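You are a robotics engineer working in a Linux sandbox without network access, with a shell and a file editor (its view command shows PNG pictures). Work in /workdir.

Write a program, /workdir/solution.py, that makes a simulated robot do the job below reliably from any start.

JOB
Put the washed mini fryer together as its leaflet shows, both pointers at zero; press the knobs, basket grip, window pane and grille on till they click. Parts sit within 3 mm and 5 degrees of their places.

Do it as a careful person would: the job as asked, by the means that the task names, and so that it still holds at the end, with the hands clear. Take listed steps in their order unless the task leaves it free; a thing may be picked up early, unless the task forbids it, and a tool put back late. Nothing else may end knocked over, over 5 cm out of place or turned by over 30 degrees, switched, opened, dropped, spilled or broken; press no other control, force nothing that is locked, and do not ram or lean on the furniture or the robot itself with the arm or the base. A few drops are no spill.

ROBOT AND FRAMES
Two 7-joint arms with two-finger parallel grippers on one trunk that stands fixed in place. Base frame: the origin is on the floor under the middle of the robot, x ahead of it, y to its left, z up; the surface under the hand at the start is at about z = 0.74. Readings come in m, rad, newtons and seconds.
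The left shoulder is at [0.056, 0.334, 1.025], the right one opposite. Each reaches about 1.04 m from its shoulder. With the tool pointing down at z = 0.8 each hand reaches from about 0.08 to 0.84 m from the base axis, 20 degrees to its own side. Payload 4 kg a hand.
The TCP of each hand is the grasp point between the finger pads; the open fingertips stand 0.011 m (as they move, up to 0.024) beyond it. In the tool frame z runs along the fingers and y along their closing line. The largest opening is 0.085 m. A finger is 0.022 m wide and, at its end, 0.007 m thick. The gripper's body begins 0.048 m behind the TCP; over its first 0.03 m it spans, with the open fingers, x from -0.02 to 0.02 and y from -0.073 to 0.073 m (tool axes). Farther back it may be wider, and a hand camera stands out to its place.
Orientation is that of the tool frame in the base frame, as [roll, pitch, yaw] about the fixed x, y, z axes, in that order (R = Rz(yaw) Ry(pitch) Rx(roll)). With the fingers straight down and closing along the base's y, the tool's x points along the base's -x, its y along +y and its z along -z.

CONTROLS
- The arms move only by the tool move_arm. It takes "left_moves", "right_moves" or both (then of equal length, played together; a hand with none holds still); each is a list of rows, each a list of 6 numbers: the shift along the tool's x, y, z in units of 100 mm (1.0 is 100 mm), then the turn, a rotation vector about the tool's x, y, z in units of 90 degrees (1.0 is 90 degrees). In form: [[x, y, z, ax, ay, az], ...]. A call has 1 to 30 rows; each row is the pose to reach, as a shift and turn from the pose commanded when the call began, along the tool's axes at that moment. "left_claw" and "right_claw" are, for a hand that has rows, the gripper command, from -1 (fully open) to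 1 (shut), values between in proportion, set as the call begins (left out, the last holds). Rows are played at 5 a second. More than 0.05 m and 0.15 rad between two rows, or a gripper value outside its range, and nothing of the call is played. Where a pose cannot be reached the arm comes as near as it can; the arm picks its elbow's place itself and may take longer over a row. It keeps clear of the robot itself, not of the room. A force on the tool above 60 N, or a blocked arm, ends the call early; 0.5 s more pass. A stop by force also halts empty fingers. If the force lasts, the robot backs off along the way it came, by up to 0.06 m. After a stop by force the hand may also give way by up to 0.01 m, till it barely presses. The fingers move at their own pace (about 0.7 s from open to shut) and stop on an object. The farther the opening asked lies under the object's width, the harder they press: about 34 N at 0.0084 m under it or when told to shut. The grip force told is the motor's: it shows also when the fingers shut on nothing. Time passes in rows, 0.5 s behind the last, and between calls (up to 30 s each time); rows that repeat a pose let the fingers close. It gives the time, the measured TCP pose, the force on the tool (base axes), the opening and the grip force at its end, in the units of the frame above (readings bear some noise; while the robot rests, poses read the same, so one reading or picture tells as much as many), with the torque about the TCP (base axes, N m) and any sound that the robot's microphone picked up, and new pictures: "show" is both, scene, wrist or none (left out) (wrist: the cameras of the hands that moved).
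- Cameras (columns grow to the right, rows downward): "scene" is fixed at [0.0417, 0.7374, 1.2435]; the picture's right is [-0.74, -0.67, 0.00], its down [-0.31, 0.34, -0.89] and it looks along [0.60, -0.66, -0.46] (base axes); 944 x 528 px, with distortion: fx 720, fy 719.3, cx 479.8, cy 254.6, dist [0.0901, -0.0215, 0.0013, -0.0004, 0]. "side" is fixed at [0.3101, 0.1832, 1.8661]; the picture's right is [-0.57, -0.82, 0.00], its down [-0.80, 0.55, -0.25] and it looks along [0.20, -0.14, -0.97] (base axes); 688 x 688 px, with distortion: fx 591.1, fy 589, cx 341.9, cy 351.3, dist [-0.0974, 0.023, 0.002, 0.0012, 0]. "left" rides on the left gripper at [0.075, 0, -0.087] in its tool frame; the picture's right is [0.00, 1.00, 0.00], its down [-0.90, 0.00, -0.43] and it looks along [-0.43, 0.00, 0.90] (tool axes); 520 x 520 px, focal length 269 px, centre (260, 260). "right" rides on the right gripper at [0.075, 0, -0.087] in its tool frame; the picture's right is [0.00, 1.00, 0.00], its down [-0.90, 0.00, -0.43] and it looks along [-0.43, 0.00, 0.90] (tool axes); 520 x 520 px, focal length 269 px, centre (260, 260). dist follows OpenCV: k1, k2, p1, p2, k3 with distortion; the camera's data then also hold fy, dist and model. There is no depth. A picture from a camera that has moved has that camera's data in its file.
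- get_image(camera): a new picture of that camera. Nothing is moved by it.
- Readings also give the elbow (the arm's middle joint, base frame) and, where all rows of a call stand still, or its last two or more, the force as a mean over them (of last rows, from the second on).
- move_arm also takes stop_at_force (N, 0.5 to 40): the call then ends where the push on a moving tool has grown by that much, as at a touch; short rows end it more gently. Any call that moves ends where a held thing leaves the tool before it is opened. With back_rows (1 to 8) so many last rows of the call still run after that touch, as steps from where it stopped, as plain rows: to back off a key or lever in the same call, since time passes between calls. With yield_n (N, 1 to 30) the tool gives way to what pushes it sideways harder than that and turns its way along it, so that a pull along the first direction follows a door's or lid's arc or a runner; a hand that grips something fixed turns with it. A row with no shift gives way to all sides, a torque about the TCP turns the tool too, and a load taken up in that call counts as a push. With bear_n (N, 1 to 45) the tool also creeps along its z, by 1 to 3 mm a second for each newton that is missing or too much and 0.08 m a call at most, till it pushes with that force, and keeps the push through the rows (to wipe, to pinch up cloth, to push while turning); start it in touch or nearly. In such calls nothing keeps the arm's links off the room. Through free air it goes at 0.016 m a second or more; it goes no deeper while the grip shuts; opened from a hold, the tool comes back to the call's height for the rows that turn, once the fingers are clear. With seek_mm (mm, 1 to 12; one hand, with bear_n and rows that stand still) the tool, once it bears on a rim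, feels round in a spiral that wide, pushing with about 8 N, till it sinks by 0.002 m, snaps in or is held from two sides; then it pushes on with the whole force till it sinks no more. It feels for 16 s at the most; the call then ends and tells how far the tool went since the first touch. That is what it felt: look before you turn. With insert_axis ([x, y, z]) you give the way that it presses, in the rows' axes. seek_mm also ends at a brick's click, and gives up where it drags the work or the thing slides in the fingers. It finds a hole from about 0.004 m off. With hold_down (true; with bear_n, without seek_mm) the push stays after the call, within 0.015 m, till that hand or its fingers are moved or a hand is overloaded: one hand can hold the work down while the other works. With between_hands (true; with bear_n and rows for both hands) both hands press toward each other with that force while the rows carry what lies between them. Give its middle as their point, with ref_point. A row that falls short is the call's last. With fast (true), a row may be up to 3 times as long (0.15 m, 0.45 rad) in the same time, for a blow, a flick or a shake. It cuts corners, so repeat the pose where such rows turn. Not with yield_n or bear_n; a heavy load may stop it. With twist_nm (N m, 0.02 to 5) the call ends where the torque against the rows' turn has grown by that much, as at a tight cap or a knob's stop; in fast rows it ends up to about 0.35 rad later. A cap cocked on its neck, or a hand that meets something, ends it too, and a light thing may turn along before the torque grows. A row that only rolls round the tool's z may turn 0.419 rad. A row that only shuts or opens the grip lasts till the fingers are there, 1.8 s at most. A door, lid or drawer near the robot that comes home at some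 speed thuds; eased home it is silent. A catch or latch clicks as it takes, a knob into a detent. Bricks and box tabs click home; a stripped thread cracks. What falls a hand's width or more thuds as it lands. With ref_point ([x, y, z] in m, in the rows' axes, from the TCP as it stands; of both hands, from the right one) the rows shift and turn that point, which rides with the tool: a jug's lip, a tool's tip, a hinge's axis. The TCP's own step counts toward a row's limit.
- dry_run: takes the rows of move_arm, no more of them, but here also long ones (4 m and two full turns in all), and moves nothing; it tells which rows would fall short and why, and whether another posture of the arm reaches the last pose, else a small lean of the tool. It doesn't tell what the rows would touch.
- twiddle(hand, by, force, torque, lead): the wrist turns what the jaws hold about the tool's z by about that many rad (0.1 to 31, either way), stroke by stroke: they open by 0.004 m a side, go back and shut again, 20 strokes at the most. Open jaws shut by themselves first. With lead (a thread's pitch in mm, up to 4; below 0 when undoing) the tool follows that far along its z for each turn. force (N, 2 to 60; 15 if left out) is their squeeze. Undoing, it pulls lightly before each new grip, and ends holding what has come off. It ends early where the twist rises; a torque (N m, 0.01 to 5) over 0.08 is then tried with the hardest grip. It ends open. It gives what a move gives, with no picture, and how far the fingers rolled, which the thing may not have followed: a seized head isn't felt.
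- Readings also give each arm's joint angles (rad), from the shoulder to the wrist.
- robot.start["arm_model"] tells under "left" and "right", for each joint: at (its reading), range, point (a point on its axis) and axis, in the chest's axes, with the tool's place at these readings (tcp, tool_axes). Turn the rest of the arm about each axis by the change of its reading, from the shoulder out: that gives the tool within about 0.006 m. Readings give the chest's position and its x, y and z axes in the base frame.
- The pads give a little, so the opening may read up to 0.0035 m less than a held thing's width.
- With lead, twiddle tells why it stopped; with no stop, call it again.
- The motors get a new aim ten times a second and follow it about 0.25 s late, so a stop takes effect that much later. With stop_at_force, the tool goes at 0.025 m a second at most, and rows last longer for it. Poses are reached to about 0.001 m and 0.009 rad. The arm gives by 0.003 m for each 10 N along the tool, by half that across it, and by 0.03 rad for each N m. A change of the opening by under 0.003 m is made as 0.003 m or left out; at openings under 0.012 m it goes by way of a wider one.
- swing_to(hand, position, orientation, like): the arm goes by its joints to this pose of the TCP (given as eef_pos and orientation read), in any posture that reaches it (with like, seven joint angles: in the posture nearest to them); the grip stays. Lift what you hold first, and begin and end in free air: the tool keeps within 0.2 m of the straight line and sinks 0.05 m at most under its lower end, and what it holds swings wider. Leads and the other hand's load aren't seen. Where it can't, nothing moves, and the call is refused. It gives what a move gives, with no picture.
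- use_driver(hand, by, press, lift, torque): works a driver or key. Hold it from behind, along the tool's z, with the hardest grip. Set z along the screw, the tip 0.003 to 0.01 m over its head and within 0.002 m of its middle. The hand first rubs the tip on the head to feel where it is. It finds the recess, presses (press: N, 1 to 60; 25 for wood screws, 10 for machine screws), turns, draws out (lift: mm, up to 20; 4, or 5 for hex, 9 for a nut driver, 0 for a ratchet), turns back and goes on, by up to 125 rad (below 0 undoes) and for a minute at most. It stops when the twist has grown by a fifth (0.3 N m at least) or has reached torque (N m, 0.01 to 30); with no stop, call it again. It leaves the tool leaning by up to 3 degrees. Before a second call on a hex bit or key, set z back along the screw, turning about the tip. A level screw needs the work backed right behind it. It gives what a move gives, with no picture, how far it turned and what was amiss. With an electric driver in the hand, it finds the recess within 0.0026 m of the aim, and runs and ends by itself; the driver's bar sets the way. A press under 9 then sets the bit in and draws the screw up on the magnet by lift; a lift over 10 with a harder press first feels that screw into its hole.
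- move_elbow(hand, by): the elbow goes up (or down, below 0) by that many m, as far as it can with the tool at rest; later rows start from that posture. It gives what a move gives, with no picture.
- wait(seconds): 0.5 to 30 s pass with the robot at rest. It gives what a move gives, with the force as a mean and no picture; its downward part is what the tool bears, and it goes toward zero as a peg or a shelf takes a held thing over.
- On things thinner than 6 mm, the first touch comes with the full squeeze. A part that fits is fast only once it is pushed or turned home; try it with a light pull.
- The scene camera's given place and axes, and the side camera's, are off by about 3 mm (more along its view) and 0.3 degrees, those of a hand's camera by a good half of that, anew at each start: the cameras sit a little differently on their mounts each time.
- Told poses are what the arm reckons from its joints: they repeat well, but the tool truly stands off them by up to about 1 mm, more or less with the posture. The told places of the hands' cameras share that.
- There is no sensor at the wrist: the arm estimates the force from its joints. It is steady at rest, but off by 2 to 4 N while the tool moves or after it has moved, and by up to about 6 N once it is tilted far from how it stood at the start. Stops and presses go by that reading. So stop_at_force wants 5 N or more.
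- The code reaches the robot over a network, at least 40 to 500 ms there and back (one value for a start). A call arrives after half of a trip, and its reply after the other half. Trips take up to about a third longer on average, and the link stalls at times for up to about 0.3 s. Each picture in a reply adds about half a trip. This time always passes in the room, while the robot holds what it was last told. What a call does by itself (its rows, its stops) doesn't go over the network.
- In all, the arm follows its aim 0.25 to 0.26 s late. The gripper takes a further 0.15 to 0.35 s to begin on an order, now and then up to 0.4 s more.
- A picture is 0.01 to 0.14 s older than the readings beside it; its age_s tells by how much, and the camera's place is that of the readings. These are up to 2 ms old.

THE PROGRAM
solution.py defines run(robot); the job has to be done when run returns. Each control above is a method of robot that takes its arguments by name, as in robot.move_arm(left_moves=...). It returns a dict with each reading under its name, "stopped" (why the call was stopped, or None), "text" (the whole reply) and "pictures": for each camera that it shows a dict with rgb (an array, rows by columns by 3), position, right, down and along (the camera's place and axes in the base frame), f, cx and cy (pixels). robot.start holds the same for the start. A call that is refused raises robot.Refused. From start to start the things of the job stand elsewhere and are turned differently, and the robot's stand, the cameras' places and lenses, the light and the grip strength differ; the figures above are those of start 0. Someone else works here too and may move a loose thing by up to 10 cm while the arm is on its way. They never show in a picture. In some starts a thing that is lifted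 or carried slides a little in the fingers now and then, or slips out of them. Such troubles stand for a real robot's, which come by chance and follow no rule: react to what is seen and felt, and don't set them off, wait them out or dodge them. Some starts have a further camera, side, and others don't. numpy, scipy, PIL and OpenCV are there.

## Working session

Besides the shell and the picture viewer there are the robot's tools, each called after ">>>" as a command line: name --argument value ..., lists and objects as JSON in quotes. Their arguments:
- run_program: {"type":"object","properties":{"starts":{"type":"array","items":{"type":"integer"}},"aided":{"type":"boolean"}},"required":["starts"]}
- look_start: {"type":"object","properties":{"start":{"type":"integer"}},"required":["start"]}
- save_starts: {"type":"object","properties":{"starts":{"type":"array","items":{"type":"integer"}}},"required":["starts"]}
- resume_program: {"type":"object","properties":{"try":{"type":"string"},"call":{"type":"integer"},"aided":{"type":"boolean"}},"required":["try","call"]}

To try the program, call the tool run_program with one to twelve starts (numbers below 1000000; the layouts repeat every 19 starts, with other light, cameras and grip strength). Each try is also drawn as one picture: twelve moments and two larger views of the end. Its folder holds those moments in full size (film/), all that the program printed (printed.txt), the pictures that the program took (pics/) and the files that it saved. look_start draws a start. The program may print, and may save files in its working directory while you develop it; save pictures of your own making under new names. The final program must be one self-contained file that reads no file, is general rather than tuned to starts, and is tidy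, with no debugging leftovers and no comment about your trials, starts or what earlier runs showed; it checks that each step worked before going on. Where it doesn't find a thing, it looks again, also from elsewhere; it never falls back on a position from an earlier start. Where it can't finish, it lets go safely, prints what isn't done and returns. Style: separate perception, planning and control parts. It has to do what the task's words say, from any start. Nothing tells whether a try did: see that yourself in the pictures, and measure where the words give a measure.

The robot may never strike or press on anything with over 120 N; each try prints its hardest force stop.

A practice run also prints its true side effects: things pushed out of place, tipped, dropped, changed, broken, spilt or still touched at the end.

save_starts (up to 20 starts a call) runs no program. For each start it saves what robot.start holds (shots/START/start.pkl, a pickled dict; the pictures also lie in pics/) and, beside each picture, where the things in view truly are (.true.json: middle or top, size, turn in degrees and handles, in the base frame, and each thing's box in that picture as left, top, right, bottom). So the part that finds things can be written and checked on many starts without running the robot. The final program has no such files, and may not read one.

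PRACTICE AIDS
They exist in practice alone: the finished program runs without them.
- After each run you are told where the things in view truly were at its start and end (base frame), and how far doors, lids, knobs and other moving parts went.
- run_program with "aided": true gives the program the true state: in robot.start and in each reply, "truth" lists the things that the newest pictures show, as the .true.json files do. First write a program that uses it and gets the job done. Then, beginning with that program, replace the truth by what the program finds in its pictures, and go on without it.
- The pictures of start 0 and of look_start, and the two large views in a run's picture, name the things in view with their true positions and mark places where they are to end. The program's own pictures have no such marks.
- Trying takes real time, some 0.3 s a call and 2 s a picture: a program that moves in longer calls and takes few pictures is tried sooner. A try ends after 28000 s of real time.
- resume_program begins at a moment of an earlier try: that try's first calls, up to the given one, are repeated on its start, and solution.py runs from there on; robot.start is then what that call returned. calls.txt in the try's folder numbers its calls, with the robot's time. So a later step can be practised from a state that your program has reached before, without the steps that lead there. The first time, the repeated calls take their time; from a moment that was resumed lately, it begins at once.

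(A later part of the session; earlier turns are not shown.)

>>> run_program --starts '[201,202,203,204,205,206]'

```text
start 201: the program ran to its end; ended at 791 s after 398 calls; force stops 0; side effects: none; picture: runs/032_start201/film.png
truly, at the start (base frame, m): enamel oil pan middle [0.564, 0.15, 0.786], turned -80.0 degrees; heating unit middle [0.598, -0.227, 0.809], turned -86.0 degrees; small mesh basket middle [0.562, 0.357, 0.786], turned -84.0 degrees; mini fryer cover middle [0.534, -0.401, 0.767], turned -89.0 degrees; grease filter pad middle [0.777, 0.234, 0.756], turned -91.0 degrees; charcoal filter pad middle [0.779, 0.349, 0.756], turned -91.0 degrees; pointer knob middle [0.711, 0.215, 0.748], turned -116.0 degrees; pointer knob middle [0.72, 0.073, 0.748], turned -78.0 degrees; basket grip middle [0.701, 0.342, 0.749], turned 177.0 degrees; window pane middle [0.683, -0.384, 0.746], turned -80.0 degrees; vent grille middle [0.775, -0.408, 0.746], turned -74.0 degrees; golden spring roll middle [0.546, 0.495, 0.755], turned -3.0 degrees; golden spring roll middle [0.543, 0.543, 0.755], turned 2.0 degrees; mini fryer housing middle [0.603, -0.05, 0.803], turned -90.0 degrees; small nugget middle [0.641, 0.503, 0.754], turned 4.0 degrees; golden spring roll middle [0.546, 0.591, 0.755], turned -2.0 degrees
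truly, at the end (base frame, m): enamel oil pan middle [0.595, -0.05, 0.817], turned -90.0 degrees; heating unit middle [0.634, -0.05, 0.847], turned -90.0 degrees; small mesh basket middle [0.559, -0.051, 0.835], turned -90.0 degrees; mini fryer cover middle [0.595, -0.049, 0.883], turned -90.0 degrees; grease filter pad middle [0.648, -0.049, 0.881], turned -90.0 degrees; charcoal filter pad middle [0.648, -0.048, 0.888], turned -90.0 degrees; pointer knob middle [0.715, -0.078, 0.917], turned -90.0 degrees; pointer knob middle [0.715, -0.022, 0.917], turned -90.0 degrees; basket grip middle [0.442, -0.052, 0.881], turned -90.0 degrees; window pane middle [0.547, -0.049, 0.881], turned -90.0 degrees; vent grille middle [0.647, -0.049, 0.89], turned -90.0 degrees; golden spring roll middle [0.546, 0.495, 0.755], turned -3.0 degrees; golden spring roll middle [0.543, 0.543, 0.755], turned 2.0 degrees; small nugget middle [0.641, 0.503, 0.754], turned 4.0 degrees; golden spring roll middle [0.546, 0.591, 0.755], turned -2.0 degrees; draining tray middle [0.61, 0.567, 0.746], turned -90.0 degrees
the basket is not in the fingers; trying again
the cover has moved; trying again
The fryer is put together.

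start 202: the program ran to its end; ended at 845 s after 407 calls; force stops 0; side effects: none; picture: runs/032_start202/film.png
truly, at the start (base frame, m): enamel oil pan middle [0.452, 0.145, 0.786], turned -85.0 degrees; heating unit middle [0.546, -0.225, 0.809], turned -97.0 degrees; small mesh basket middle [0.531, 0.352, 0.786], turned -70.0 degrees; mini fryer cover middle [0.519, -0.42, 0.767], turned -97.0 degrees; grease filter pad middle [0.778, 0.254, 0.756], turned -108.0 degrees; charcoal filter pad middle [0.814, 0.363, 0.756], turned -108.0 degrees; pointer knob middle [0.704, 0.164, 0.748], turned -67.0 degrees; pointer knob middle [0.712, 0.087, 0.748], turned -79.0 degrees; basket grip middle [0.647, 0.192, 0.749], turned -168.0 degrees; window pane middle [0.703, -0.298, 0.746], turned -94.0 degrees; vent grille middle [0.698, -0.449, 0.746], turned -92.0 degrees; golden spring roll middle [0.546, 0.495, 0.755], turned -3.0 degrees; mini fryer housing middle [0.603, -0.05, 0.803], turned -90.0 degrees; golden spring roll middle [0.543, 0.543, 0.755], turned 2.0 degrees; small nugget middle [0.641, 0.503, 0.754], turned 4.0 degrees; drying board middle [0.796, 0.308, 0.746], turned -108.0 degrees
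truly, at the end (base frame, m): enamel oil pan middle [0.594, -0.049, 0.817], turned -90.0 degrees; heating unit middle [0.634, -0.049, 0.847], turned -90.0 degrees; small mesh basket middle [0.559, -0.05, 0.835], turned -90.0 degrees; mini fryer cover middle [0.594, -0.048, 0.883], turned -90.0 degrees; grease filter pad middle [0.646, -0.049, 0.881], turned -90.0 degrees; charcoal filter pad middle [0.647, -0.048, 0.888], turned -90.0 degrees; pointer knob middle [0.714, -0.021, 0.917], turned -90.0 degrees; pointer knob middle [0.714, -0.077, 0.917], turned -89.0 degrees; basket grip middle [0.442, -0.05, 0.881], turned -90.0 degrees; window pane middle [0.546, -0.048, 0.881], turned -90.0 degrees; vent grille middle [0.646, -0.048, 0.89], turned -90.0 degrees; golden spring roll middle [0.546, 0.495, 0.755], turned -3.0 degrees; small nugget middle [0.641, 0.503, 0.754], turned 4.0 degrees; golden spring roll middle [0.546, 0.591, 0.755], turned -2.0 degrees; draining tray middle [0.61, 0.567, 0.746], turned -90.0 degrees; golden spring roll middle [0.543, 0.639, 0.755], turned 3.0 degrees
the timer knob has moved; trying again
the cover is not in the fingers; trying again
The fryer is put together.

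start 203: the program ran to its end; ended at 695 s after 359 calls; force stops 0; side effects: none; picture: runs/032_start203/film.png
truly, at the start (base frame, m): enamel oil pan middle [0.6, 0.154, 0.786], turned -96.0 degrees; heating unit middle [0.556, -0.231, 0.809], turned -96.0 degrees; small mesh basket middle [0.55, 0.337, 0.786], turned -93.0 degrees; mini fryer cover middle [0.499, -0.395, 0.767], turned -89.0 degrees; grease filter pad middle [0.784, 0.267, 0.756], turned -94.0 degrees; charcoal filter pad middle [0.793, 0.382, 0.756], turned -94.0 degrees; pointer knob middle [0.755, 0.164, 0.748], turned -83.0 degrees; pointer knob middle [0.738, 0.097, 0.748], turned -85.0 degrees; basket grip middle [0.697, 0.311, 0.749], turned 178.0 degrees; window pane middle [0.721, -0.336, 0.746], turned -89.0 degrees; vent grille middle [0.821, -0.369, 0.746], turned -104.0 degrees; golden spring roll middle [0.546, 0.495, 0.755], turned -3.0 degrees; mini fryer housing middle [0.603, -0.05, 0.803], turned -90.0 degrees; golden spring roll middle [0.543, 0.543, 0.755], turned 2.0 degrees; small nugget middle [0.641, 0.503, 0.754], turned 4.0 degrees; drying board middle [0.788, 0.324, 0.746], turned -94.0 degrees
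truly, at the end (base frame, m): enamel oil pan middle [0.594, -0.051, 0.817], turned -91.0 degrees; heating unit middle [0.634, -0.05, 0.847], turned -90.0 degrees; small mesh basket middle [0.559, -0.052, 0.835], turned -90.0 degrees; mini fryer cover middle [0.595, -0.052, 0.883], turned -91.0 degrees; grease filter pad middle [0.647, -0.053, 0.881], turned -91.0 degrees; charcoal filter pad middle [0.647, -0.052, 0.888], turned -90.0 degrees; pointer knob middle [0.715, -0.079, 0.917], turned -91.0 degrees; pointer knob middle [0.715, -0.023, 0.917], turned -90.0 degrees; basket grip middle [0.443, -0.051, 0.881], turned -90.0 degrees; window pane middle [0.547, -0.051, 0.881], turned -91.0 degrees; vent grille middle [0.647, -0.052, 0.89], turned -91.0 degrees; golden spring roll middle [0.546, 0.495, 0.755], turned -3.0 degrees; golden spring roll middle [0.543, 0.543, 0.755], turned 2.0 degrees; small nugget middle [0.641, 0.503, 0.754], turned 4.0 degrees; golden spring roll middle [0.546, 0.591, 0.755], turned -2.0 degrees; draining tray middle [0.61, 0.567, 0.746], turned -90.0 degrees
The fryer is put together.

start 204: the program ran to its end; ended at 800 s after 406 calls; force stops 0; side effects: none; picture: runs/032_start204/film.png
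truly, at the start (base frame, m): enamel oil pan middle [0.51, 0.162, 0.786], turned -90.0 degrees; heating unit middle [0.663, -0.234, 0.809], turned -96.0 degrees; small mesh basket middle [0.479, 0.338, 0.786], turned -89.0 degrees; mini fryer cover middle [0.542, -0.426, 0.767], turned -84.0 degrees; grease filter pad middle [0.774, 0.253, 0.756], turned -97.0 degrees; charcoal filter pad middle [0.788, 0.368, 0.756], turned -97.0 degrees; pointer knob middle [0.7, 0.2, 0.748], turned -78.0 degrees; pointer knob middle [0.691, 0.097, 0.748], turned -95.0 degrees; basket grip middle [0.66, 0.338, 0.749], turned 166.0 degrees; window pane middle [0.706, -0.417, 0.746], turned -94.0 degrees; vent grille middle [0.805, -0.386, 0.746], turned -101.0 degrees; mini fryer housing middle [0.603, -0.05, 0.803], turned -90.0 degrees; golden spring roll middle [0.546, 0.495, 0.755], turned -3.0 degrees; golden spring roll middle [0.543, 0.543, 0.755], turned 2.0 degrees; small nugget middle [0.641, 0.503, 0.754], turned 4.0 degrees
truly, at the end (base frame, m): enamel oil pan middle [0.594, -0.05, 0.817], turned -90.0 degrees; heating unit middle [0.634, -0.051, 0.847], turned -90.0 degrees; small mesh basket middle [0.56, -0.051, 0.835], turned -90.0 degrees; mini fryer cover middle [0.594, -0.05, 0.883], turned -90.0 degrees; grease filter pad middle [0.647, -0.051, 0.881], turned -90.0 degrees; charcoal filter pad middle [0.647, -0.049, 0.888], turned -90.0 degrees; pointer knob middle [0.714, -0.023, 0.917], turned -90.0 degrees; pointer knob middle [0.714, -0.079, 0.917], turned -90.0 degrees; basket grip middle [0.443, -0.051, 0.881], turned -90.0 degrees; window pane middle [0.546, -0.05, 0.881], turned -90.0 degrees; vent grille middle [0.646, -0.05, 0.89], turned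 -90.0 degrees; golden spring roll middle [0.546, 0.495, 0.755], turned -3.0 degrees; golden spring roll middle [0.543, 0.543, 0.755], turned 2.0 degrees; small nugget middle [0.641, 0.503, 0.754], turned 4.0 degrees; golden spring roll middle [0.546, 0.591, 0.755], turned -2.0 degrees; draining tray middle [0.61, 0.567, 0.746], turned -90.0 degrees
the temperature knob is not in the fingers; trying again
the grease filter pad is not in the fingers; trying again
The fryer is put together.

start 205: the program ran to its end; ended at 705 s after 369 calls; force stops 0; side effects: none; picture: runs/032_start205/film.png
truly, at the start (base frame, m): enamel oil pan middle [0.522, 0.15, 0.786], turned -94.0 degrees; heating unit middle [0.568, -0.234, 0.809], turned -91.0 degrees; small mesh basket middle [0.535, 0.356, 0.786], turned -84.0 degrees; mini fryer cover middle [0.493, -0.401, 0.767], turned -89.0 degrees; grease filter pad middle [0.809, 0.251, 0.756], turned -92.0 degrees; charcoal filter pad middle [0.813, 0.366, 0.756], turned -92.0 degrees; pointer knob middle [0.693, 0.208, 0.748], turned -65.0 degrees; pointer knob middle [0.719, 0.126, 0.748], turned -88.0 degrees; basket grip middle [0.721, 0.3, 0.749], turned -162.0 degrees; window pane middle [0.674, -0.368, 0.746], turned -100.0 degrees; vent grille middle [0.789, -0.367, 0.746], turned -104.0 degrees; golden spring roll middle [0.546, 0.495, 0.755], turned -3.0 degrees; small nugget middle [0.641, 0.503, 0.754], turned 4.0 degrees; golden spring roll middle [0.543, 0.543, 0.755], turned 2.0 degrees; small nugget middle [0.709, 0.503, 0.754], turned -3.0 degrees; small nugget middle [0.641, 0.567, 0.754], turned -10.0 degrees
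truly, at the end (base frame, m): enamel oil pan middle [0.594, -0.05, 0.817], turned -90.0 degrees; heating unit middle [0.634, -0.051, 0.847], turned -90.0 degrees; small mesh basket middle [0.558, -0.05, 0.835], turned -90.0 degrees; mini fryer cover middle [0.593, -0.05, 0.883], turned -91.0 degrees; grease filter pad middle [0.646, -0.05, 0.881], turned -91.0 degrees; charcoal filter pad middle [0.646, -0.051, 0.888], turned -91.0 degrees; pointer knob middle [0.714, -0.079, 0.917], turned -90.0 degrees; pointer knob middle [0.714, -0.023, 0.917], turned -90.0 degrees; basket grip middle [0.441, -0.05, 0.881], turned -90.0 degrees; window pane middle [0.545, -0.049, 0.881], turned -91.0 degrees; vent grille middle [0.645, -0.051, 0.89], turned -91.0 degrees; golden spring roll middle [0.546, 0.495, 0.755], turned -3.0 degrees; small nugget middle [0.641, 0.503, 0.754], turned 4.0 degrees; draining tray middle [0.61, 0.567, 0.746], turned -90.0 degrees; small nugget middle [0.641, 0.567, 0.754], turned -10.0 degrees; golden spring roll middle [0.543, 0.639, 0.755], turned 3.0 degrees
The fryer is put together.

start 206: the program ran to its end; ended at 756 s after 371 calls; force stops 0; side effects: none; picture: runs/032_start206/film.png
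truly, at the start (base frame, m): enamel oil pan middle [0.582, 0.154, 0.786], turned -91.0 degrees; heating unit middle [0.59, -0.232, 0.809], turned -89.0 degrees; small mesh basket middle [0.443, 0.33, 0.786], turned -77.0 degrees; mini fryer cover middle [0.551, -0.418, 0.767], turned -78.0 degrees; grease filter pad middle [0.778, 0.234, 0.756], turned -88.0 degrees; charcoal filter pad middle [0.774, 0.349, 0.756], turned -88.0 degrees; pointer knob middle [0.758, 0.14, 0.748], turned -90.0 degrees; pointer knob middle [0.733, 0.077, 0.748], turned -86.0 degrees; basket grip middle [0.657, 0.305, 0.749], turned -176.0 degrees; window pane middle [0.724, -0.368, 0.746], turned -92.0 degrees; vent grille middle [0.905, -0.365, 0.746], turned -69.0 degrees; golden spring roll middle [0.546, 0.495, 0.755], turned -3.0 degrees; golden spring roll middle [0.543, 0.543, 0.755], turned 2.0 degrees; small nugget middle [0.641, 0.503, 0.754], turned 4.0 degrees; mini fryer housing middle [0.603, -0.05, 0.803], turned -90.0 degrees; golden spring roll middle [0.546, 0.591, 0.755], turned -2.0 degrees
truly, at the end (base frame, m): enamel oil pan middle [0.595, -0.05, 0.817], turned -90.0 degrees; heating unit middle [0.634, -0.051, 0.847], turned -90.0 degrees; small mesh basket middle [0.559, -0.052, 0.835], turned -90.0 degrees; mini fryer cover middle [0.595, -0.049, 0.883], turned -90.0 degrees; grease filter pad middle [0.648, -0.05, 0.881], turned -90.0 degrees; charcoal filter pad middle [0.647, -0.049, 0.888], turned -90.0 degrees; pointer knob middle [0.715, -0.023, 0.917], turned -90.0 degrees; pointer knob middle [0.715, -0.079, 0.917], turned -89.0 degrees; basket grip middle [0.442, -0.052, 0.881], turned -90.0 degrees; window pane middle [0.547, -0.049, 0.881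], turned -90.0 degrees; vent grille middle [0.647, -0.049, 0.89], turned -90.0 degrees; golden spring roll middle [0.546, 0.495, 0.755], turned -3.0 degrees; golden spring roll middle [0.543, 0.543, 0.755], turned 2.0 degrees; small nugget middle [0.641, 0.503, 0.754], turned 4.0 degrees; golden spring roll middle [0.546, 0.591, 0.755], turned -2.0 degrees; draining tray middle [0.61, 0.567, 0.746], turned -90.0 degrees
The fryer is put together.
```

```bash
cd /workdir; cmp solution.py final_v11.py && echo same; wc solution.py; ls
```

```text
same
  2221  13828 113903 solution.py
dev
final_v10.py
final_v11.py
final_v9.py
log.txt
lst.py
pics
runs
shots
solution.py
src
src_v1
src_v10
src_v11
src_v2
src_v3
src_v4
src_v5
src_v6
src_v7
src_v8
src_v9
start0
v
```

>>> run_program --starts '[207,208,209,210,211,212]' --aided false

```text
start 207: the program ran to its end; ended at 772 s after 371 calls; force stops 0; side effects: none; picture: runs/033_start207/film.png
truly, at the start (base frame, m): enamel oil pan middle [0.554, 0.148, 0.786], turned -95.0 degrees; heating unit middle [0.665, -0.229, 0.809], turned -87.0 degrees; small mesh basket middle [0.494, 0.324, 0.786], turned -83.0 degrees; mini fryer cover middle [0.561, -0.433, 0.767], turned -94.0 degrees; grease filter pad middle [0.774, 0.248, 0.756], turned -86.0 degrees; charcoal filter pad middle [0.767, 0.362, 0.756], turned -86.0 degrees; pointer knob middle [0.754, 0.142, 0.748], turned -93.0 degrees; pointer knob middle [0.725, 0.075, 0.748], turned -114.0 degrees; basket grip middle [0.624, 0.35, 0.749], turned -180.0 degrees; window pane middle [0.712, -0.383, 0.746], turned -89.0 degrees; vent grille middle [0.88, -0.333, 0.746], turned -86.0 degrees; mini fryer housing middle [0.603,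 -0.05, 0.803], turned -90.0 degrees; golden spring roll middle [0.546, 0.495, 0.755], turned -3.0 degrees; golden spring roll middle [0.543, 0.543, 0.755], turned 2.0 degrees; small nugget middle [0.641, 0.503, 0.754], turned 4.0 degrees
truly, at the end (base frame, m): enamel oil pan middle [0.594, -0.049, 0.817], turned -90.0 degrees; heating unit middle [0.634, -0.05, 0.847], turned -90.0 degrees; small mesh basket middle [0.56, -0.05, 0.835], turned -90.0 degrees; mini fryer cover middle [0.594, -0.048, 0.883], turned -90.0 degrees; grease filter pad middle [0.646, -0.048, 0.881], turned -91.0 degrees; charcoal filter pad middle [0.646, -0.048, 0.888], turned -90.0 degrees; pointer knob middle [0.715, -0.022, 0.917], turned -90.0 degrees; pointer knob middle [0.715, -0.078, 0.917], turned -89.0 degrees; basket grip middle [0.444, -0.05, 0.881], turned -90.0 degrees; window pane middle [0.546, -0.048, 0.881], turned -90.0 degrees; vent grille middle [0.646, -0.048, 0.89], turned -90.0 degrees; golden spring roll middle [0.546, 0.495, 0.755], turned -3.0 degrees; golden spring roll middle [0.543, 0.543, 0.755], turned 2.0 degrees; small nugget middle [0.641, 0.503, 0.754], turned 4.0 degrees; golden spring roll middle [0.546, 0.591, 0.755], turned -2.0 degrees; draining tray middle [0.61, 0.567, 0.746], turned -90.0 degrees
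The fryer is put together.

start 208: the program ran to its end; ended at 819 s after 389 calls; force stops 0; side effects: none; picture: runs/033_start208/film.png
truly, at the start (base frame, m): enamel oil pan middle [0.584, 0.153, 0.786], turned -98.0 degrees; heating unit middle [0.518, -0.225, 0.809], turned -95.0 degrees; small mesh basket middle [0.578, 0.369, 0.786], turned -88.0 degrees; mini fryer cover middle [0.563, -0.396, 0.767], turned -83.0 degrees; grease filter pad middle [0.825, 0.232, 0.756], turned -89.0 degrees; charcoal filter pad middle [0.823, 0.347, 0.756], turned -89.0 degrees; pointer knob middle [0.724, 0.2, 0.748], turned -103.0 degrees; pointer knob middle [0.729, 0.122, 0.748], turned -109.0 degrees; basket grip middle [0.741, 0.32, 0.749], turned 155.0 degrees; window pane middle [0.712, -0.415, 0.746], turned -97.0 degrees; vent grille middle [0.715, -0.293, 0.746], turned -97.0 degrees; mini fryer housing middle [0.603, -0.05, 0.803], turned -90.0 degrees; golden spring roll middle [0.546, 0.495, 0.755], turned -3.0 degrees; small nugget middle [0.641, 0.503, 0.754], turned 4.0 degrees; golden spring roll middle [0.543, 0.543, 0.755], turned 2.0 degrees; small nugget middle [0.709, 0.503, 0.754], turned -3.0 degrees
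truly, at the end (base frame, m): enamel oil pan middle [0.594, -0.051, 0.817], turned -90.0 degrees; heating unit middle [0.634, -0.051, 0.847], turned -90.0 degrees; small mesh basket middle [0.559, -0.051, 0.835], turned -90.0 degrees; mini fryer cover middle [0.595, -0.05, 0.883], turned -90.0 degrees; grease filter pad middle [0.647, -0.05, 0.881], turned -90.0 degrees; charcoal filter pad middle [0.647, -0.049, 0.888], turned -90.0 degrees; pointer knob middle [0.714, -0.023, 0.917], turned -90.0 degrees; pointer knob middle [0.715, -0.079, 0.917], turned -89.0 degrees; basket grip middle [0.443, -0.052, 0.881], turned -89.0 degrees; window pane middle [0.547, -0.05, 0.881], turned -90.0 degrees; vent grille middle [0.647, -0.05, 0.89], turned -90.0 degrees; golden spring roll middle [0.546, 0.495, 0.755], turned -3.0 degrees; golden spring roll middle [0.543, 0.543, 0.755], turned 2.0 degrees; small nugget middle [0.641, 0.503, 0.754], turned 4.0 degrees; golden spring roll middle [0.546, 0.591, 0.755], turned -2.0 degrees; draining tray middle [0.61, 0.567, 0.746], turned -90.0 degrees
the oil pan has moved; trying again
The fryer is put together.

start 209: the program ran to its end; ended at 873 s after 461 calls; force stops 0; side effects: none; picture: runs/033_start209/film.png
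truly, at the start (base frame, m): enamel oil pan middle [0.553, 0.147, 0.786], turned -85.0 degrees; heating unit middle [0.556, -0.228, 0.809], turned -84.0 degrees; small mesh basket middle [0.493, 0.341, 0.786], turned -68.0 degrees; mini fryer cover middle [0.509, -0.413, 0.767], turned -84.0 degrees; grease filter pad middle [0.775, 0.226, 0.756], turned -108.0 degrees; charcoal filter pad middle [0.81, 0.335, 0.756], turned -108.0 degrees; pointer knob middle [0.701, 0.218, 0.748], turned -96.0 degrees; pointer knob middle [0.699, 0.125, 0.748], turned -97.0 degrees; basket grip middle [0.651, 0.302, 0.749], turned 178.0 degrees; window pane middle [0.713, -0.368, 0.746], turned -71.0 degrees; vent grille middle [0.89, -0.376, 0.746], turned -71.0 degrees; mini fryer housing middle [0.603, -0.05, 0.803], turned -90.0 degrees; golden spring roll middle [0.546, 0.495, 0.755], turned -3.0 degrees; golden spring roll middle [0.543, 0.543, 0.755], turned 2.0 degrees; small nugget middle [0.641, 0.503, 0.754], turned 4.0 degrees; mini fryer leaflet middle [0.894, -0.068, 0.873], turned -88.0 degrees
truly, at the end (base frame, m): enamel oil pan middle [0.594, -0.049, 0.817], turned -90.0 degrees; heating unit middle [0.634, -0.05, 0.847], turned -90.0 degrees; small mesh basket middle [0.56, -0.049, 0.835], turned -90.0 degrees; mini fryer cover middle [0.594, -0.048, 0.883], turned -90.0 degrees; grease filter pad middle [0.647, -0.048, 0.881], turned -90.0 degrees; charcoal filter pad middle [0.647, -0.048, 0.888], turned -90.0 degrees; pointer knob middle [0.714, -0.022, 0.917], turned -88.0 degrees; pointer knob middle [0.714, -0.078, 0.917], turned -91.0 degrees; basket grip middle [0.443, -0.049, 0.881], turned -90.0 degrees; window pane middle [0.546, -0.048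, 0.881], turned -90.0 degrees; vent grille middle [0.646, -0.048, 0.89], turned -90.0 degrees; golden spring roll middle [0.546, 0.495, 0.755], turned -3.0 degrees; golden spring roll middle [0.543, 0.543, 0.755], turned 2.0 degrees; small nugget middle [0.641, 0.503, 0.754], turned 4.0 degrees; golden spring roll middle [0.546, 0.591, 0.755], turned -2.0 degrees; draining tray middle [0.61, 0.567, 0.746], turned -90.0 degrees
the basket grip is not in the fingers; trying again
the basket grip is not in the fingers; trying again
the charcoal filter pad is not in the fingers; trying again
the charcoal filter pad is not in the fingers; trying again
the charcoal filter pad is not in the fingers; trying again
The fryer is put together.

start 210: the program ran to its end; ended at 815 s after 406 calls; force stops 0; side effects: none; picture: runs/033_start210/film.png
truly, at the start (base frame, m): enamel oil pan middle [0.599, 0.148, 0.786], turned -91.0 degrees; heating unit middle [0.585, -0.237, 0.809], turned -93.0 degrees; small mesh basket middle [0.556, 0.342, 0.786], turned -114.0 degrees; mini fryer cover middle [0.528, -0.415, 0.767], turned -100.0 degrees; grease filter pad middle [0.778, 0.241, 0.756], turned -88.0 degrees; charcoal filter pad middle [0.773, 0.355, 0.756], turned -88.0 degrees; pointer knob middle [0.728, 0.146, 0.748], turned -96.0 degrees; pointer knob middle [0.748, 0.088, 0.748], turned -91.0 degrees; basket grip middle [0.695, 0.324, 0.749], turned 178.0 degrees; window pane middle [0.691, -0.419, 0.746], turned -86.0 degrees; vent grille middle [0.799, -0.378, 0.746], turned -78.0 degrees; golden spring roll middle [0.546, 0.495, 0.755], turned -3.0 degrees; mini fryer housing middle [0.603, -0.05, 0.803], turned -90.0 degrees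; golden spring roll middle [0.543, 0.543, 0.755], turned 2.0 degrees; small nugget middle [0.641, 0.503, 0.754], turned 4.0 degrees; drying board middle [0.776, 0.298, 0.746], turned -88.0 degrees
truly, at the end (base frame, m): enamel oil pan middle [0.594, -0.049, 0.817], turned -90.0 degrees; heating unit middle [0.634, -0.05, 0.847], turned -90.0 degrees; small mesh basket middle [0.559, -0.051, 0.835], turned -90.0 degrees; mini fryer cover middle [0.595, -0.048, 0.883], turned -90.0 degrees; grease filter pad middle [0.647, -0.049, 0.881], turned -90.0 degrees; charcoal filter pad middle [0.647, -0.048, 0.888], turned -90.0 degrees; pointer knob middle [0.715, -0.023, 0.917], turned -90.0 degrees; pointer knob middle [0.715, -0.079, 0.917], turned -88.0 degrees; basket grip middle [0.442, -0.052, 0.881], turned -90.0 degrees; window pane middle [0.547, -0.048, 0.881], turned -90.0 degrees; vent grille middle [0.647, -0.048, 0.89], turned -90.0 degrees; golden spring roll middle [0.546, 0.495, 0.755], turned -3.0 degrees; small nugget middle [0.641, 0.503, 0.754], turned 4.0 degrees; draining tray middle [0.61, 0.567, 0.746], turned -90.0 degrees; small nugget middle [0.641, 0.567, 0.754], turned -10.0 degrees; small nugget middle [0.709, 0.503, 0.754], turned -3.0 degrees
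the charcoal filter pad is not in the fingers; trying again
the grille has moved; trying again
The fryer is put together.

start 211: the program ran to its end; ended at 823 s after 391 calls; force stops 0; side effects: none; picture: runs/033_start211/film.png
truly, at the start (base frame, m): enamel oil pan middle [0.563, 0.154, 0.786], turned -87.0 degrees; heating unit middle [0.602, -0.217, 0.809], turned -86.0 degrees; small mesh basket middle [0.541, 0.337, 0.786], turned -87.0 degrees; mini fryer cover middle [0.449, -0.409, 0.767], turned -102.0 degrees; grease filter pad middle [0.84, 0.251, 0.756], turned -86.0 degrees; charcoal filter pad middle [0.832, 0.366, 0.756], turned -86.0 degrees; pointer knob middle [0.749, 0.169, 0.748], turned -120.0 degrees; pointer knob middle [0.743, 0.092, 0.748], turned -109.0 degrees; basket grip middle [0.698, 0.324, 0.749], turned 157.0 degrees; window pane middle [0.631, -0.427, 0.746], turned -106.0 degrees; vent grille middle [0.774, -0.409, 0.746], turned -117.0 degrees; mini fryer housing middle [0.603, -0.05, 0.803], turned -90.0 degrees; golden spring roll middle [0.546, 0.495, 0.755], turned -3.0 degrees; golden spring roll middle [0.543, 0.543, 0.755], turned 2.0 degrees; small nugget middle [0.641, 0.503, 0.754], turned 4.0 degrees; golden spring roll middle [0.546, 0.591, 0.755], turned -2.0 degrees
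truly, at the end (base frame, m): enamel oil pan middle [0.594, -0.049, 0.817], turned -90.0 degrees; heating unit middle [0.634, -0.05, 0.847], turned -90.0 degrees; small mesh basket middle [0.559, -0.049, 0.835], turned -90.0 degrees; mini fryer cover middle [0.595, -0.049, 0.883], turned -90.0 degrees; grease filter pad middle [0.647, -0.048, 0.881], turned -89.0 degrees; charcoal filter pad middle [0.647, -0.049, 0.888], turned -89.0 degrees; pointer knob middle [0.715, -0.077, 0.917], turned -89.0 degrees; pointer knob middle [0.714, -0.021, 0.917], turned -90.0 degrees; basket grip middle [0.443, -0.05, 0.881], turned -90.0 degrees; window pane middle [0.547, -0.049, 0.881], turned -90.0 degrees; vent grille middle [0.647, -0.048, 0.89], turned -89.0 degrees; golden spring roll middle [0.546, 0.495, 0.755], turned -3.0 degrees; golden spring roll middle [0.543, 0.543, 0.755], turned 2.0 degrees; small nugget middle [0.641, 0.503, 0.754], turned 4.0 degrees; golden spring roll middle [0.546, 0.591, 0.755], turned -2.0 degrees; draining tray middle [0.61, 0.567, 0.746], turned -90.0 degrees
the charcoal filter pad is not in the fingers; trying again
The fryer is put together.

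start 212: the program ran to its end; ended at 899 s after 443 calls; force stops 0; side effects: none; picture: runs/033_start212/film.png
truly, at the start (base frame, m): enamel oil pan middle [0.596, 0.147, 0.786], turned -99.0 degrees; heating unit middle [0.618, -0.236, 0.809], turned -90.0 degrees; small mesh basket middle [0.513, 0.353, 0.786], turned -78.0 degrees; mini fryer cover middle [0.556, -0.414, 0.767], turned -84.0 degrees; grease filter pad middle [0.78, 0.258, 0.756], turned -87.0 degrees; charcoal filter pad middle [0.774, 0.373, 0.756], turned -87.0 degrees; pointer knob middle [0.74, 0.154, 0.748], turned -99.0 degrees; pointer knob middle [0.742, 0.074, 0.748], turned -103.0 degrees; basket grip middle [0.666, 0.316, 0.749], turned -161.0 degrees; window pane middle [0.709, -0.432, 0.746], turned -94.0 degrees; vent grille middle [0.805, -0.372, 0.746], turned -87.0 degrees; mini fryer housing middle [0.603, -0.05, 0.803], turned -90.0 degrees; golden spring roll middle [0.546, 0.495, 0.755], turned -3.0 degrees; golden spring roll middle [0.543, 0.543, 0.755], turned 2.0 degrees; small nugget middle [0.641, 0.503, 0.754], turned 4.0 degrees; golden spring roll middle [0.546, 0.591, 0.755], turned -2.0 degrees
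truly, at the end (base frame, m): enamel oil pan middle [0.594, -0.051, 0.817], turned -90.0 degrees; heating unit middle [0.634, -0.051, 0.847], turned -90.0 degrees; small mesh basket middle [0.558, -0.05, 0.835], turned -90.0 degrees; mini fryer cover middle [0.593, -0.052, 0.883], turned -90.0 degrees; grease filter pad middle [0.645, -0.053, 0.881], turned -90.0 degrees; charcoal filter pad middle [0.646, -0.052, 0.888], turned -90.0 degrees; pointer knob middle [0.714, -0.079, 0.917], turned -89.0 degrees; pointer knob middle [0.714, -0.023, 0.917], turned -87.0 degrees; basket grip middle [0.441, -0.051, 0.881], turned -89.0 degrees; window pane middle [0.545, -0.052, 0.881], turned -90.0 degrees; vent grille middle [0.645, -0.052, 0.89], turned -90.0 degrees; golden spring roll middle [0.546, 0.495, 0.755], turned -3.0 degrees; golden spring roll middle [0.543, 0.543, 0.755], turned 2.0 degrees; small nugget middle [0.641, 0.503, 0.754], turned 4.0 degrees; golden spring roll middle [0.546, 0.591, 0.755], turned -2.0 degrees; draining tray middle [0.61, 0.567, 0.746], turned -90.0 degrees
the basket is not in the fingers; trying again
The fryer is put together.
```

View /workdir/runs/033_start209/film.png

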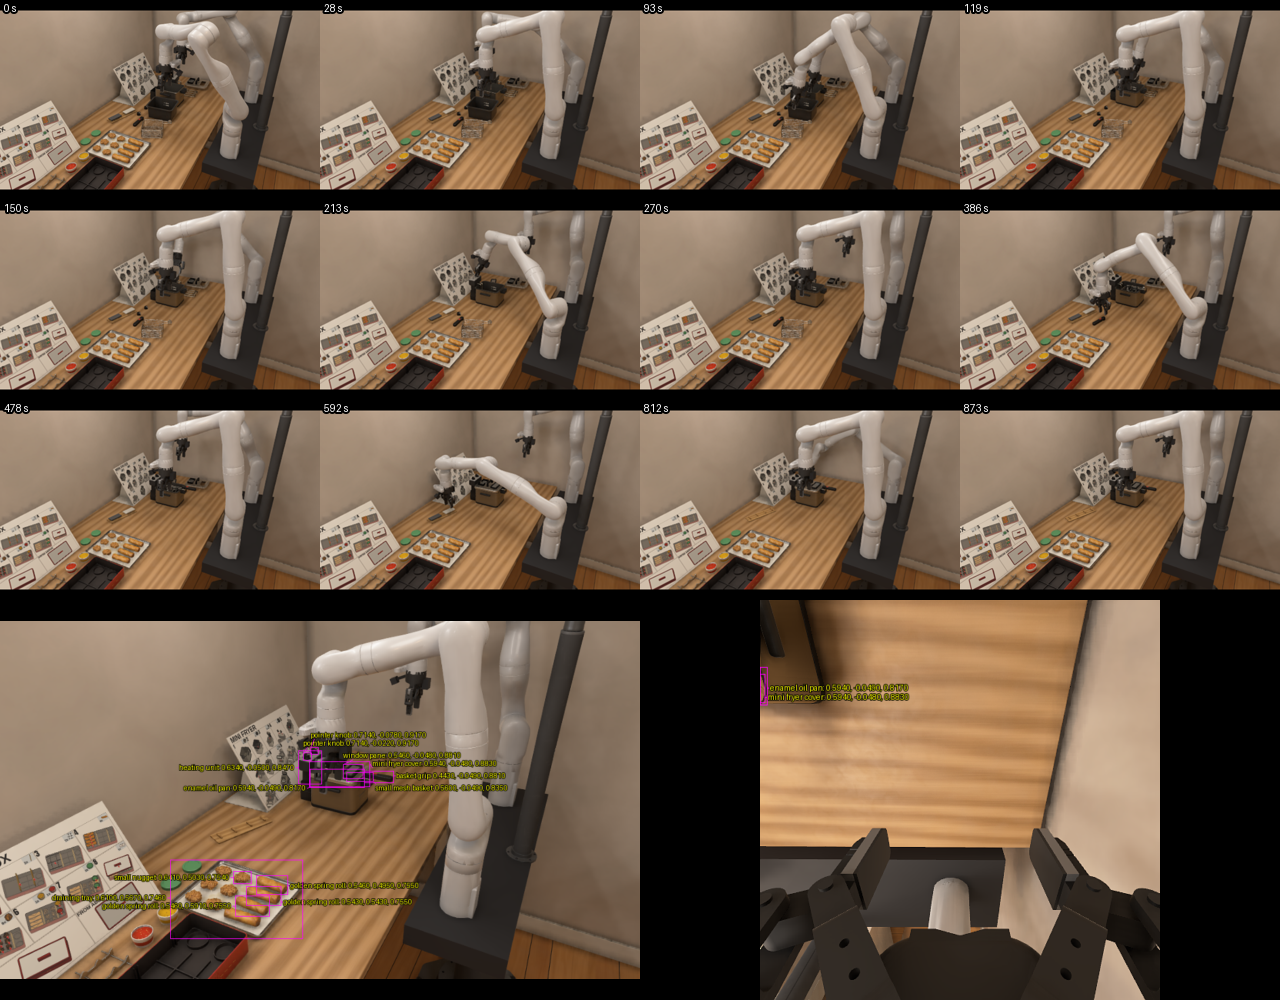

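```bash
cd /workdir; for d in runs/032_start* runs/033_start*; do echo "== $d"; ls $d | tr '\n' ' '; echo; cat $d/printed.txt; echo "clicks: $(grep -ci click $d/calls.txt)  thuds: $(grep -ci thud $d/calls.txt)"; done; head -5 runs/033_start209/calls.txt | cut -c1-300
```

```text
== runs/032_start201
calls.txt film film.png pics printed.txt solution.py 
the basket is not in the fingers; trying again
the cover has moved; trying again
The fryer is put together.
clicks: 0  thuds: 0
== runs/032_start202
calls.txt film film.png pics printed.txt solution.py 
the timer knob has moved; trying again
the cover is not in the fingers; trying again
The fryer is put together.
clicks: 0  thuds: 0
== runs/032_start203
calls.txt film film.png pics printed.txt solution.py 
The fryer is put together.
clicks: 0  thuds: 0
== runs/032_start204
calls.txt film film.png pics printed.txt solution.py 
the temperature knob is not in the fingers; trying again
the grease filter pad is not in the fingers; trying again
The fryer is put together.
clicks: 0  thuds: 0
== runs/032_start205
calls.txt film film.png pics printed.txt solution.py 
The fryer is put together.
clicks: 0  thuds: 0
== runs/032_start206
calls.txt film film.png pics printed.txt solution.py 
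The fryer is put together.
clicks: 0  thuds: 0
== runs/033_start207
calls.txt film film.png pics printed.txt solution.py 
The fryer is put together.
clicks: 0  thuds: 0
== runs/033_start208
calls.txt film film.png pics printed.txt solution.py 
the oil pan has moved; trying again
The fryer is put together.
clicks: 0  thuds: 0
== runs/033_start209
calls.txt film film.png pics printed.txt solution.py 
the basket grip is not in the fingers; trying again
the basket grip is not in the fingers; trying again
the charcoal filter pad is not in the fingers; trying again
the charcoal filter pad is not in the fingers; trying again
the charcoal filter pad is not in the fingers; trying again
The fryer is put together.
clicks: 0  thuds: 0
== runs/033_start210
calls.txt film film.png pics printed.txt solution.py 
the charcoal filter pad is not in the fingers; trying again
the grille has moved; trying again
The fryer is put together.
clicks: 0  thuds: 0
== runs/033_start211
calls.txt film film.png pics printed.txt solution.py 
the charcoal filter pad is not in the fingers; trying again
The fryer is put together.
clicks: 0  thuds: 0
== runs/033_start212
calls.txt film film.png pics printed.txt solution.py 
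the basket is not in the fingers; trying again
The fryer is put together.
clicks: 0  thuds: 0
1 7.9 s swing_to
2 15.6 s swing_to
3 16.7 s move_arm
4 16.8 s get_image
5 18.7 s move_arm
```

```bash
cd /workdir; grep -n "not in the fingers" -B25 -A12 solution.py | sed -n 1,200p; ls runs/033_start209/pics | wc -l; ls runs/033_start209/pics | head -8; ls runs/033_start209/film; cat dev/z5.py | head -60
```

```text
1919-            self.shift(hold.above(hover))
1920-
1921-    def take(self, hold):
1922-        part = hold.part
1923-        part.shunned += (part.pose @ hold.tools[0],)
1924-        tips = carry(part.pose @ hold.tools[0], finger_points(hold.grasp.opening))[:, 2].min()
1925-        hover = part.corners[:, 2].max() - tips + 0.03
1926-        for hand, tool in hold.above(hover).items():
1927-            elbow_room = frame((0, 0.05 * self.arms[hand].side * (len(hold.hands) - 1), 0))
1928-            self.travel(hand, elbow_room @ tool, hold.grasp.opening, alone=hand == hold.hands[0])
1929-        if len(hold.hands) == 2:
1930-            self.shift(hold.above(hover))
1931-        self.aim(hold, hover)
1932-        self.shift(hold.above(hover - 0.02))
1933-        if self.lower(hold.above(0)) > (0.002 if hold.grasp.seats else 0.003):
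1934-            raise Setback(f'the fingers met something above the {part.name}')
1935-        self.driver.grip(hold.hands, 0)
1936-        self.hold, hold.origin = hold, part.pose
1937-        self.check_grip()
1938-        part.shunned = part.shunned[:-1]
1939-
1940-    def check_grip(self):
1941-        hold = self.hold
1942-        hold.part.pose = self.driver.pose(hold.hands[0]) @ inverse(hold.tools[0])
1943-        if any(abs(self.driver.gap(hand) - hold.grasp.width) > 0.004 for hand in hold.hands):
1944:            raise Setback(f'the {hold.part.name} is not in the fingers')
1945-
1946-    def check_hold(self):
1947-        """Look whether the part has slid in the fingers; the picture is returned."""
1948-        hold = self.hold
1949-        self.check_grip()
1950-        picture = self.look(hold.hands[0])
1951-        hold.part.pose = picture.tool @ inverse(hold.tools[0])
1952-        if len(hold.hands) == 1:
1953-            sighting = gauge(hold.part, picture)
1954-            distance, angle = apart(sighting.pose, hold.part.pose)
1955-            if sighting.support < 0.3:
1956-                raise Setback(f'the {hold.part.name} sits askew in the fingers')
254
000_left.json
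000_left.png
000_right.json
000_right.png
000_scene.json
000_scene.png
000_side.json
000_side.png
00_0s.png
01_28s.png
02_93s.png
03_119s.png
04_150s.png
05_213s.png
06_270s.png
07_386s.png
08_478s.png
09_592s.png
10_812s.png
11_873s.png
from vis import *
import json
def raw(run,n):
    d=f'/workdir/runs/{run}/pics/{n}'; r=json.load(open(d+'.json')); r['rgb']=cv2.imread(d+'.png')[:,:,::-1].copy(); return r
def P3(M): return '(%.4f %.4f %.4f y%.1f t%.1f)'%(*M[:3,3],yaw_of(M),tilt_of(M))
def setup(run,names):
    mount=calibrate_mount(raw(run,'008_right'))
    pics=[Picture(raw(run,n),mount,WIDEST) for n in names]
    T=fryer_parts(); T[0].pose=level(.594,-.0495,TABLE)
    for p in T[1:-1]: p.pose=p.seat; p.fitted=True
    c=T[7]; s=follow(c,pics[:1],T,c.pose,LEVEL); c.pose=s.pose
    for p in T[8:-1]: p.pose=p.seat
    T[10].fitted=False
    return T,pics,s
if __name__=='__main__':
    T,pics,s=setup('029_start92',['410_right','412_right']); print('cover',s.support,P3(s.pose)); p=T[10]
    for k in (1,2):
        st=follow(p,pics[:k],T,p.pose,STEADY); lo=follow(p,pics[:k],T,st.pose,LOOSE)
        print(k,st.support,st.seen,lo.support,lo.seen,P3(p.pose),P3(st.pose),P3(lo.pose),has_its_shade(p,st.pose,pics[k-1]),measure(p,pics[:k],T) is not None)
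        pic=pics[k-1]; L=[]
        for across in ((-12, 0, 12), (-38, -33, 33, 38)):
            px = pic.pixels(carry(st.pose, np.array(list(product(across, range(-36, 37, 6), [7]))) * MM)); c,r=px[pic.shows(px)].astype(int).T; L.append(pic.layers[r,c,0])
        print(np.percentile(L[0],(5,50,95)),np.percentile(L[1],(5,25,50,75,95)))
    mont([cv2.resize(overlay(q,[(SHAPES['dark pad'],st.pose,occluders(p,T))],size=600),(600,600)) for q in pics],'/workdir/v/m.png',2)
```

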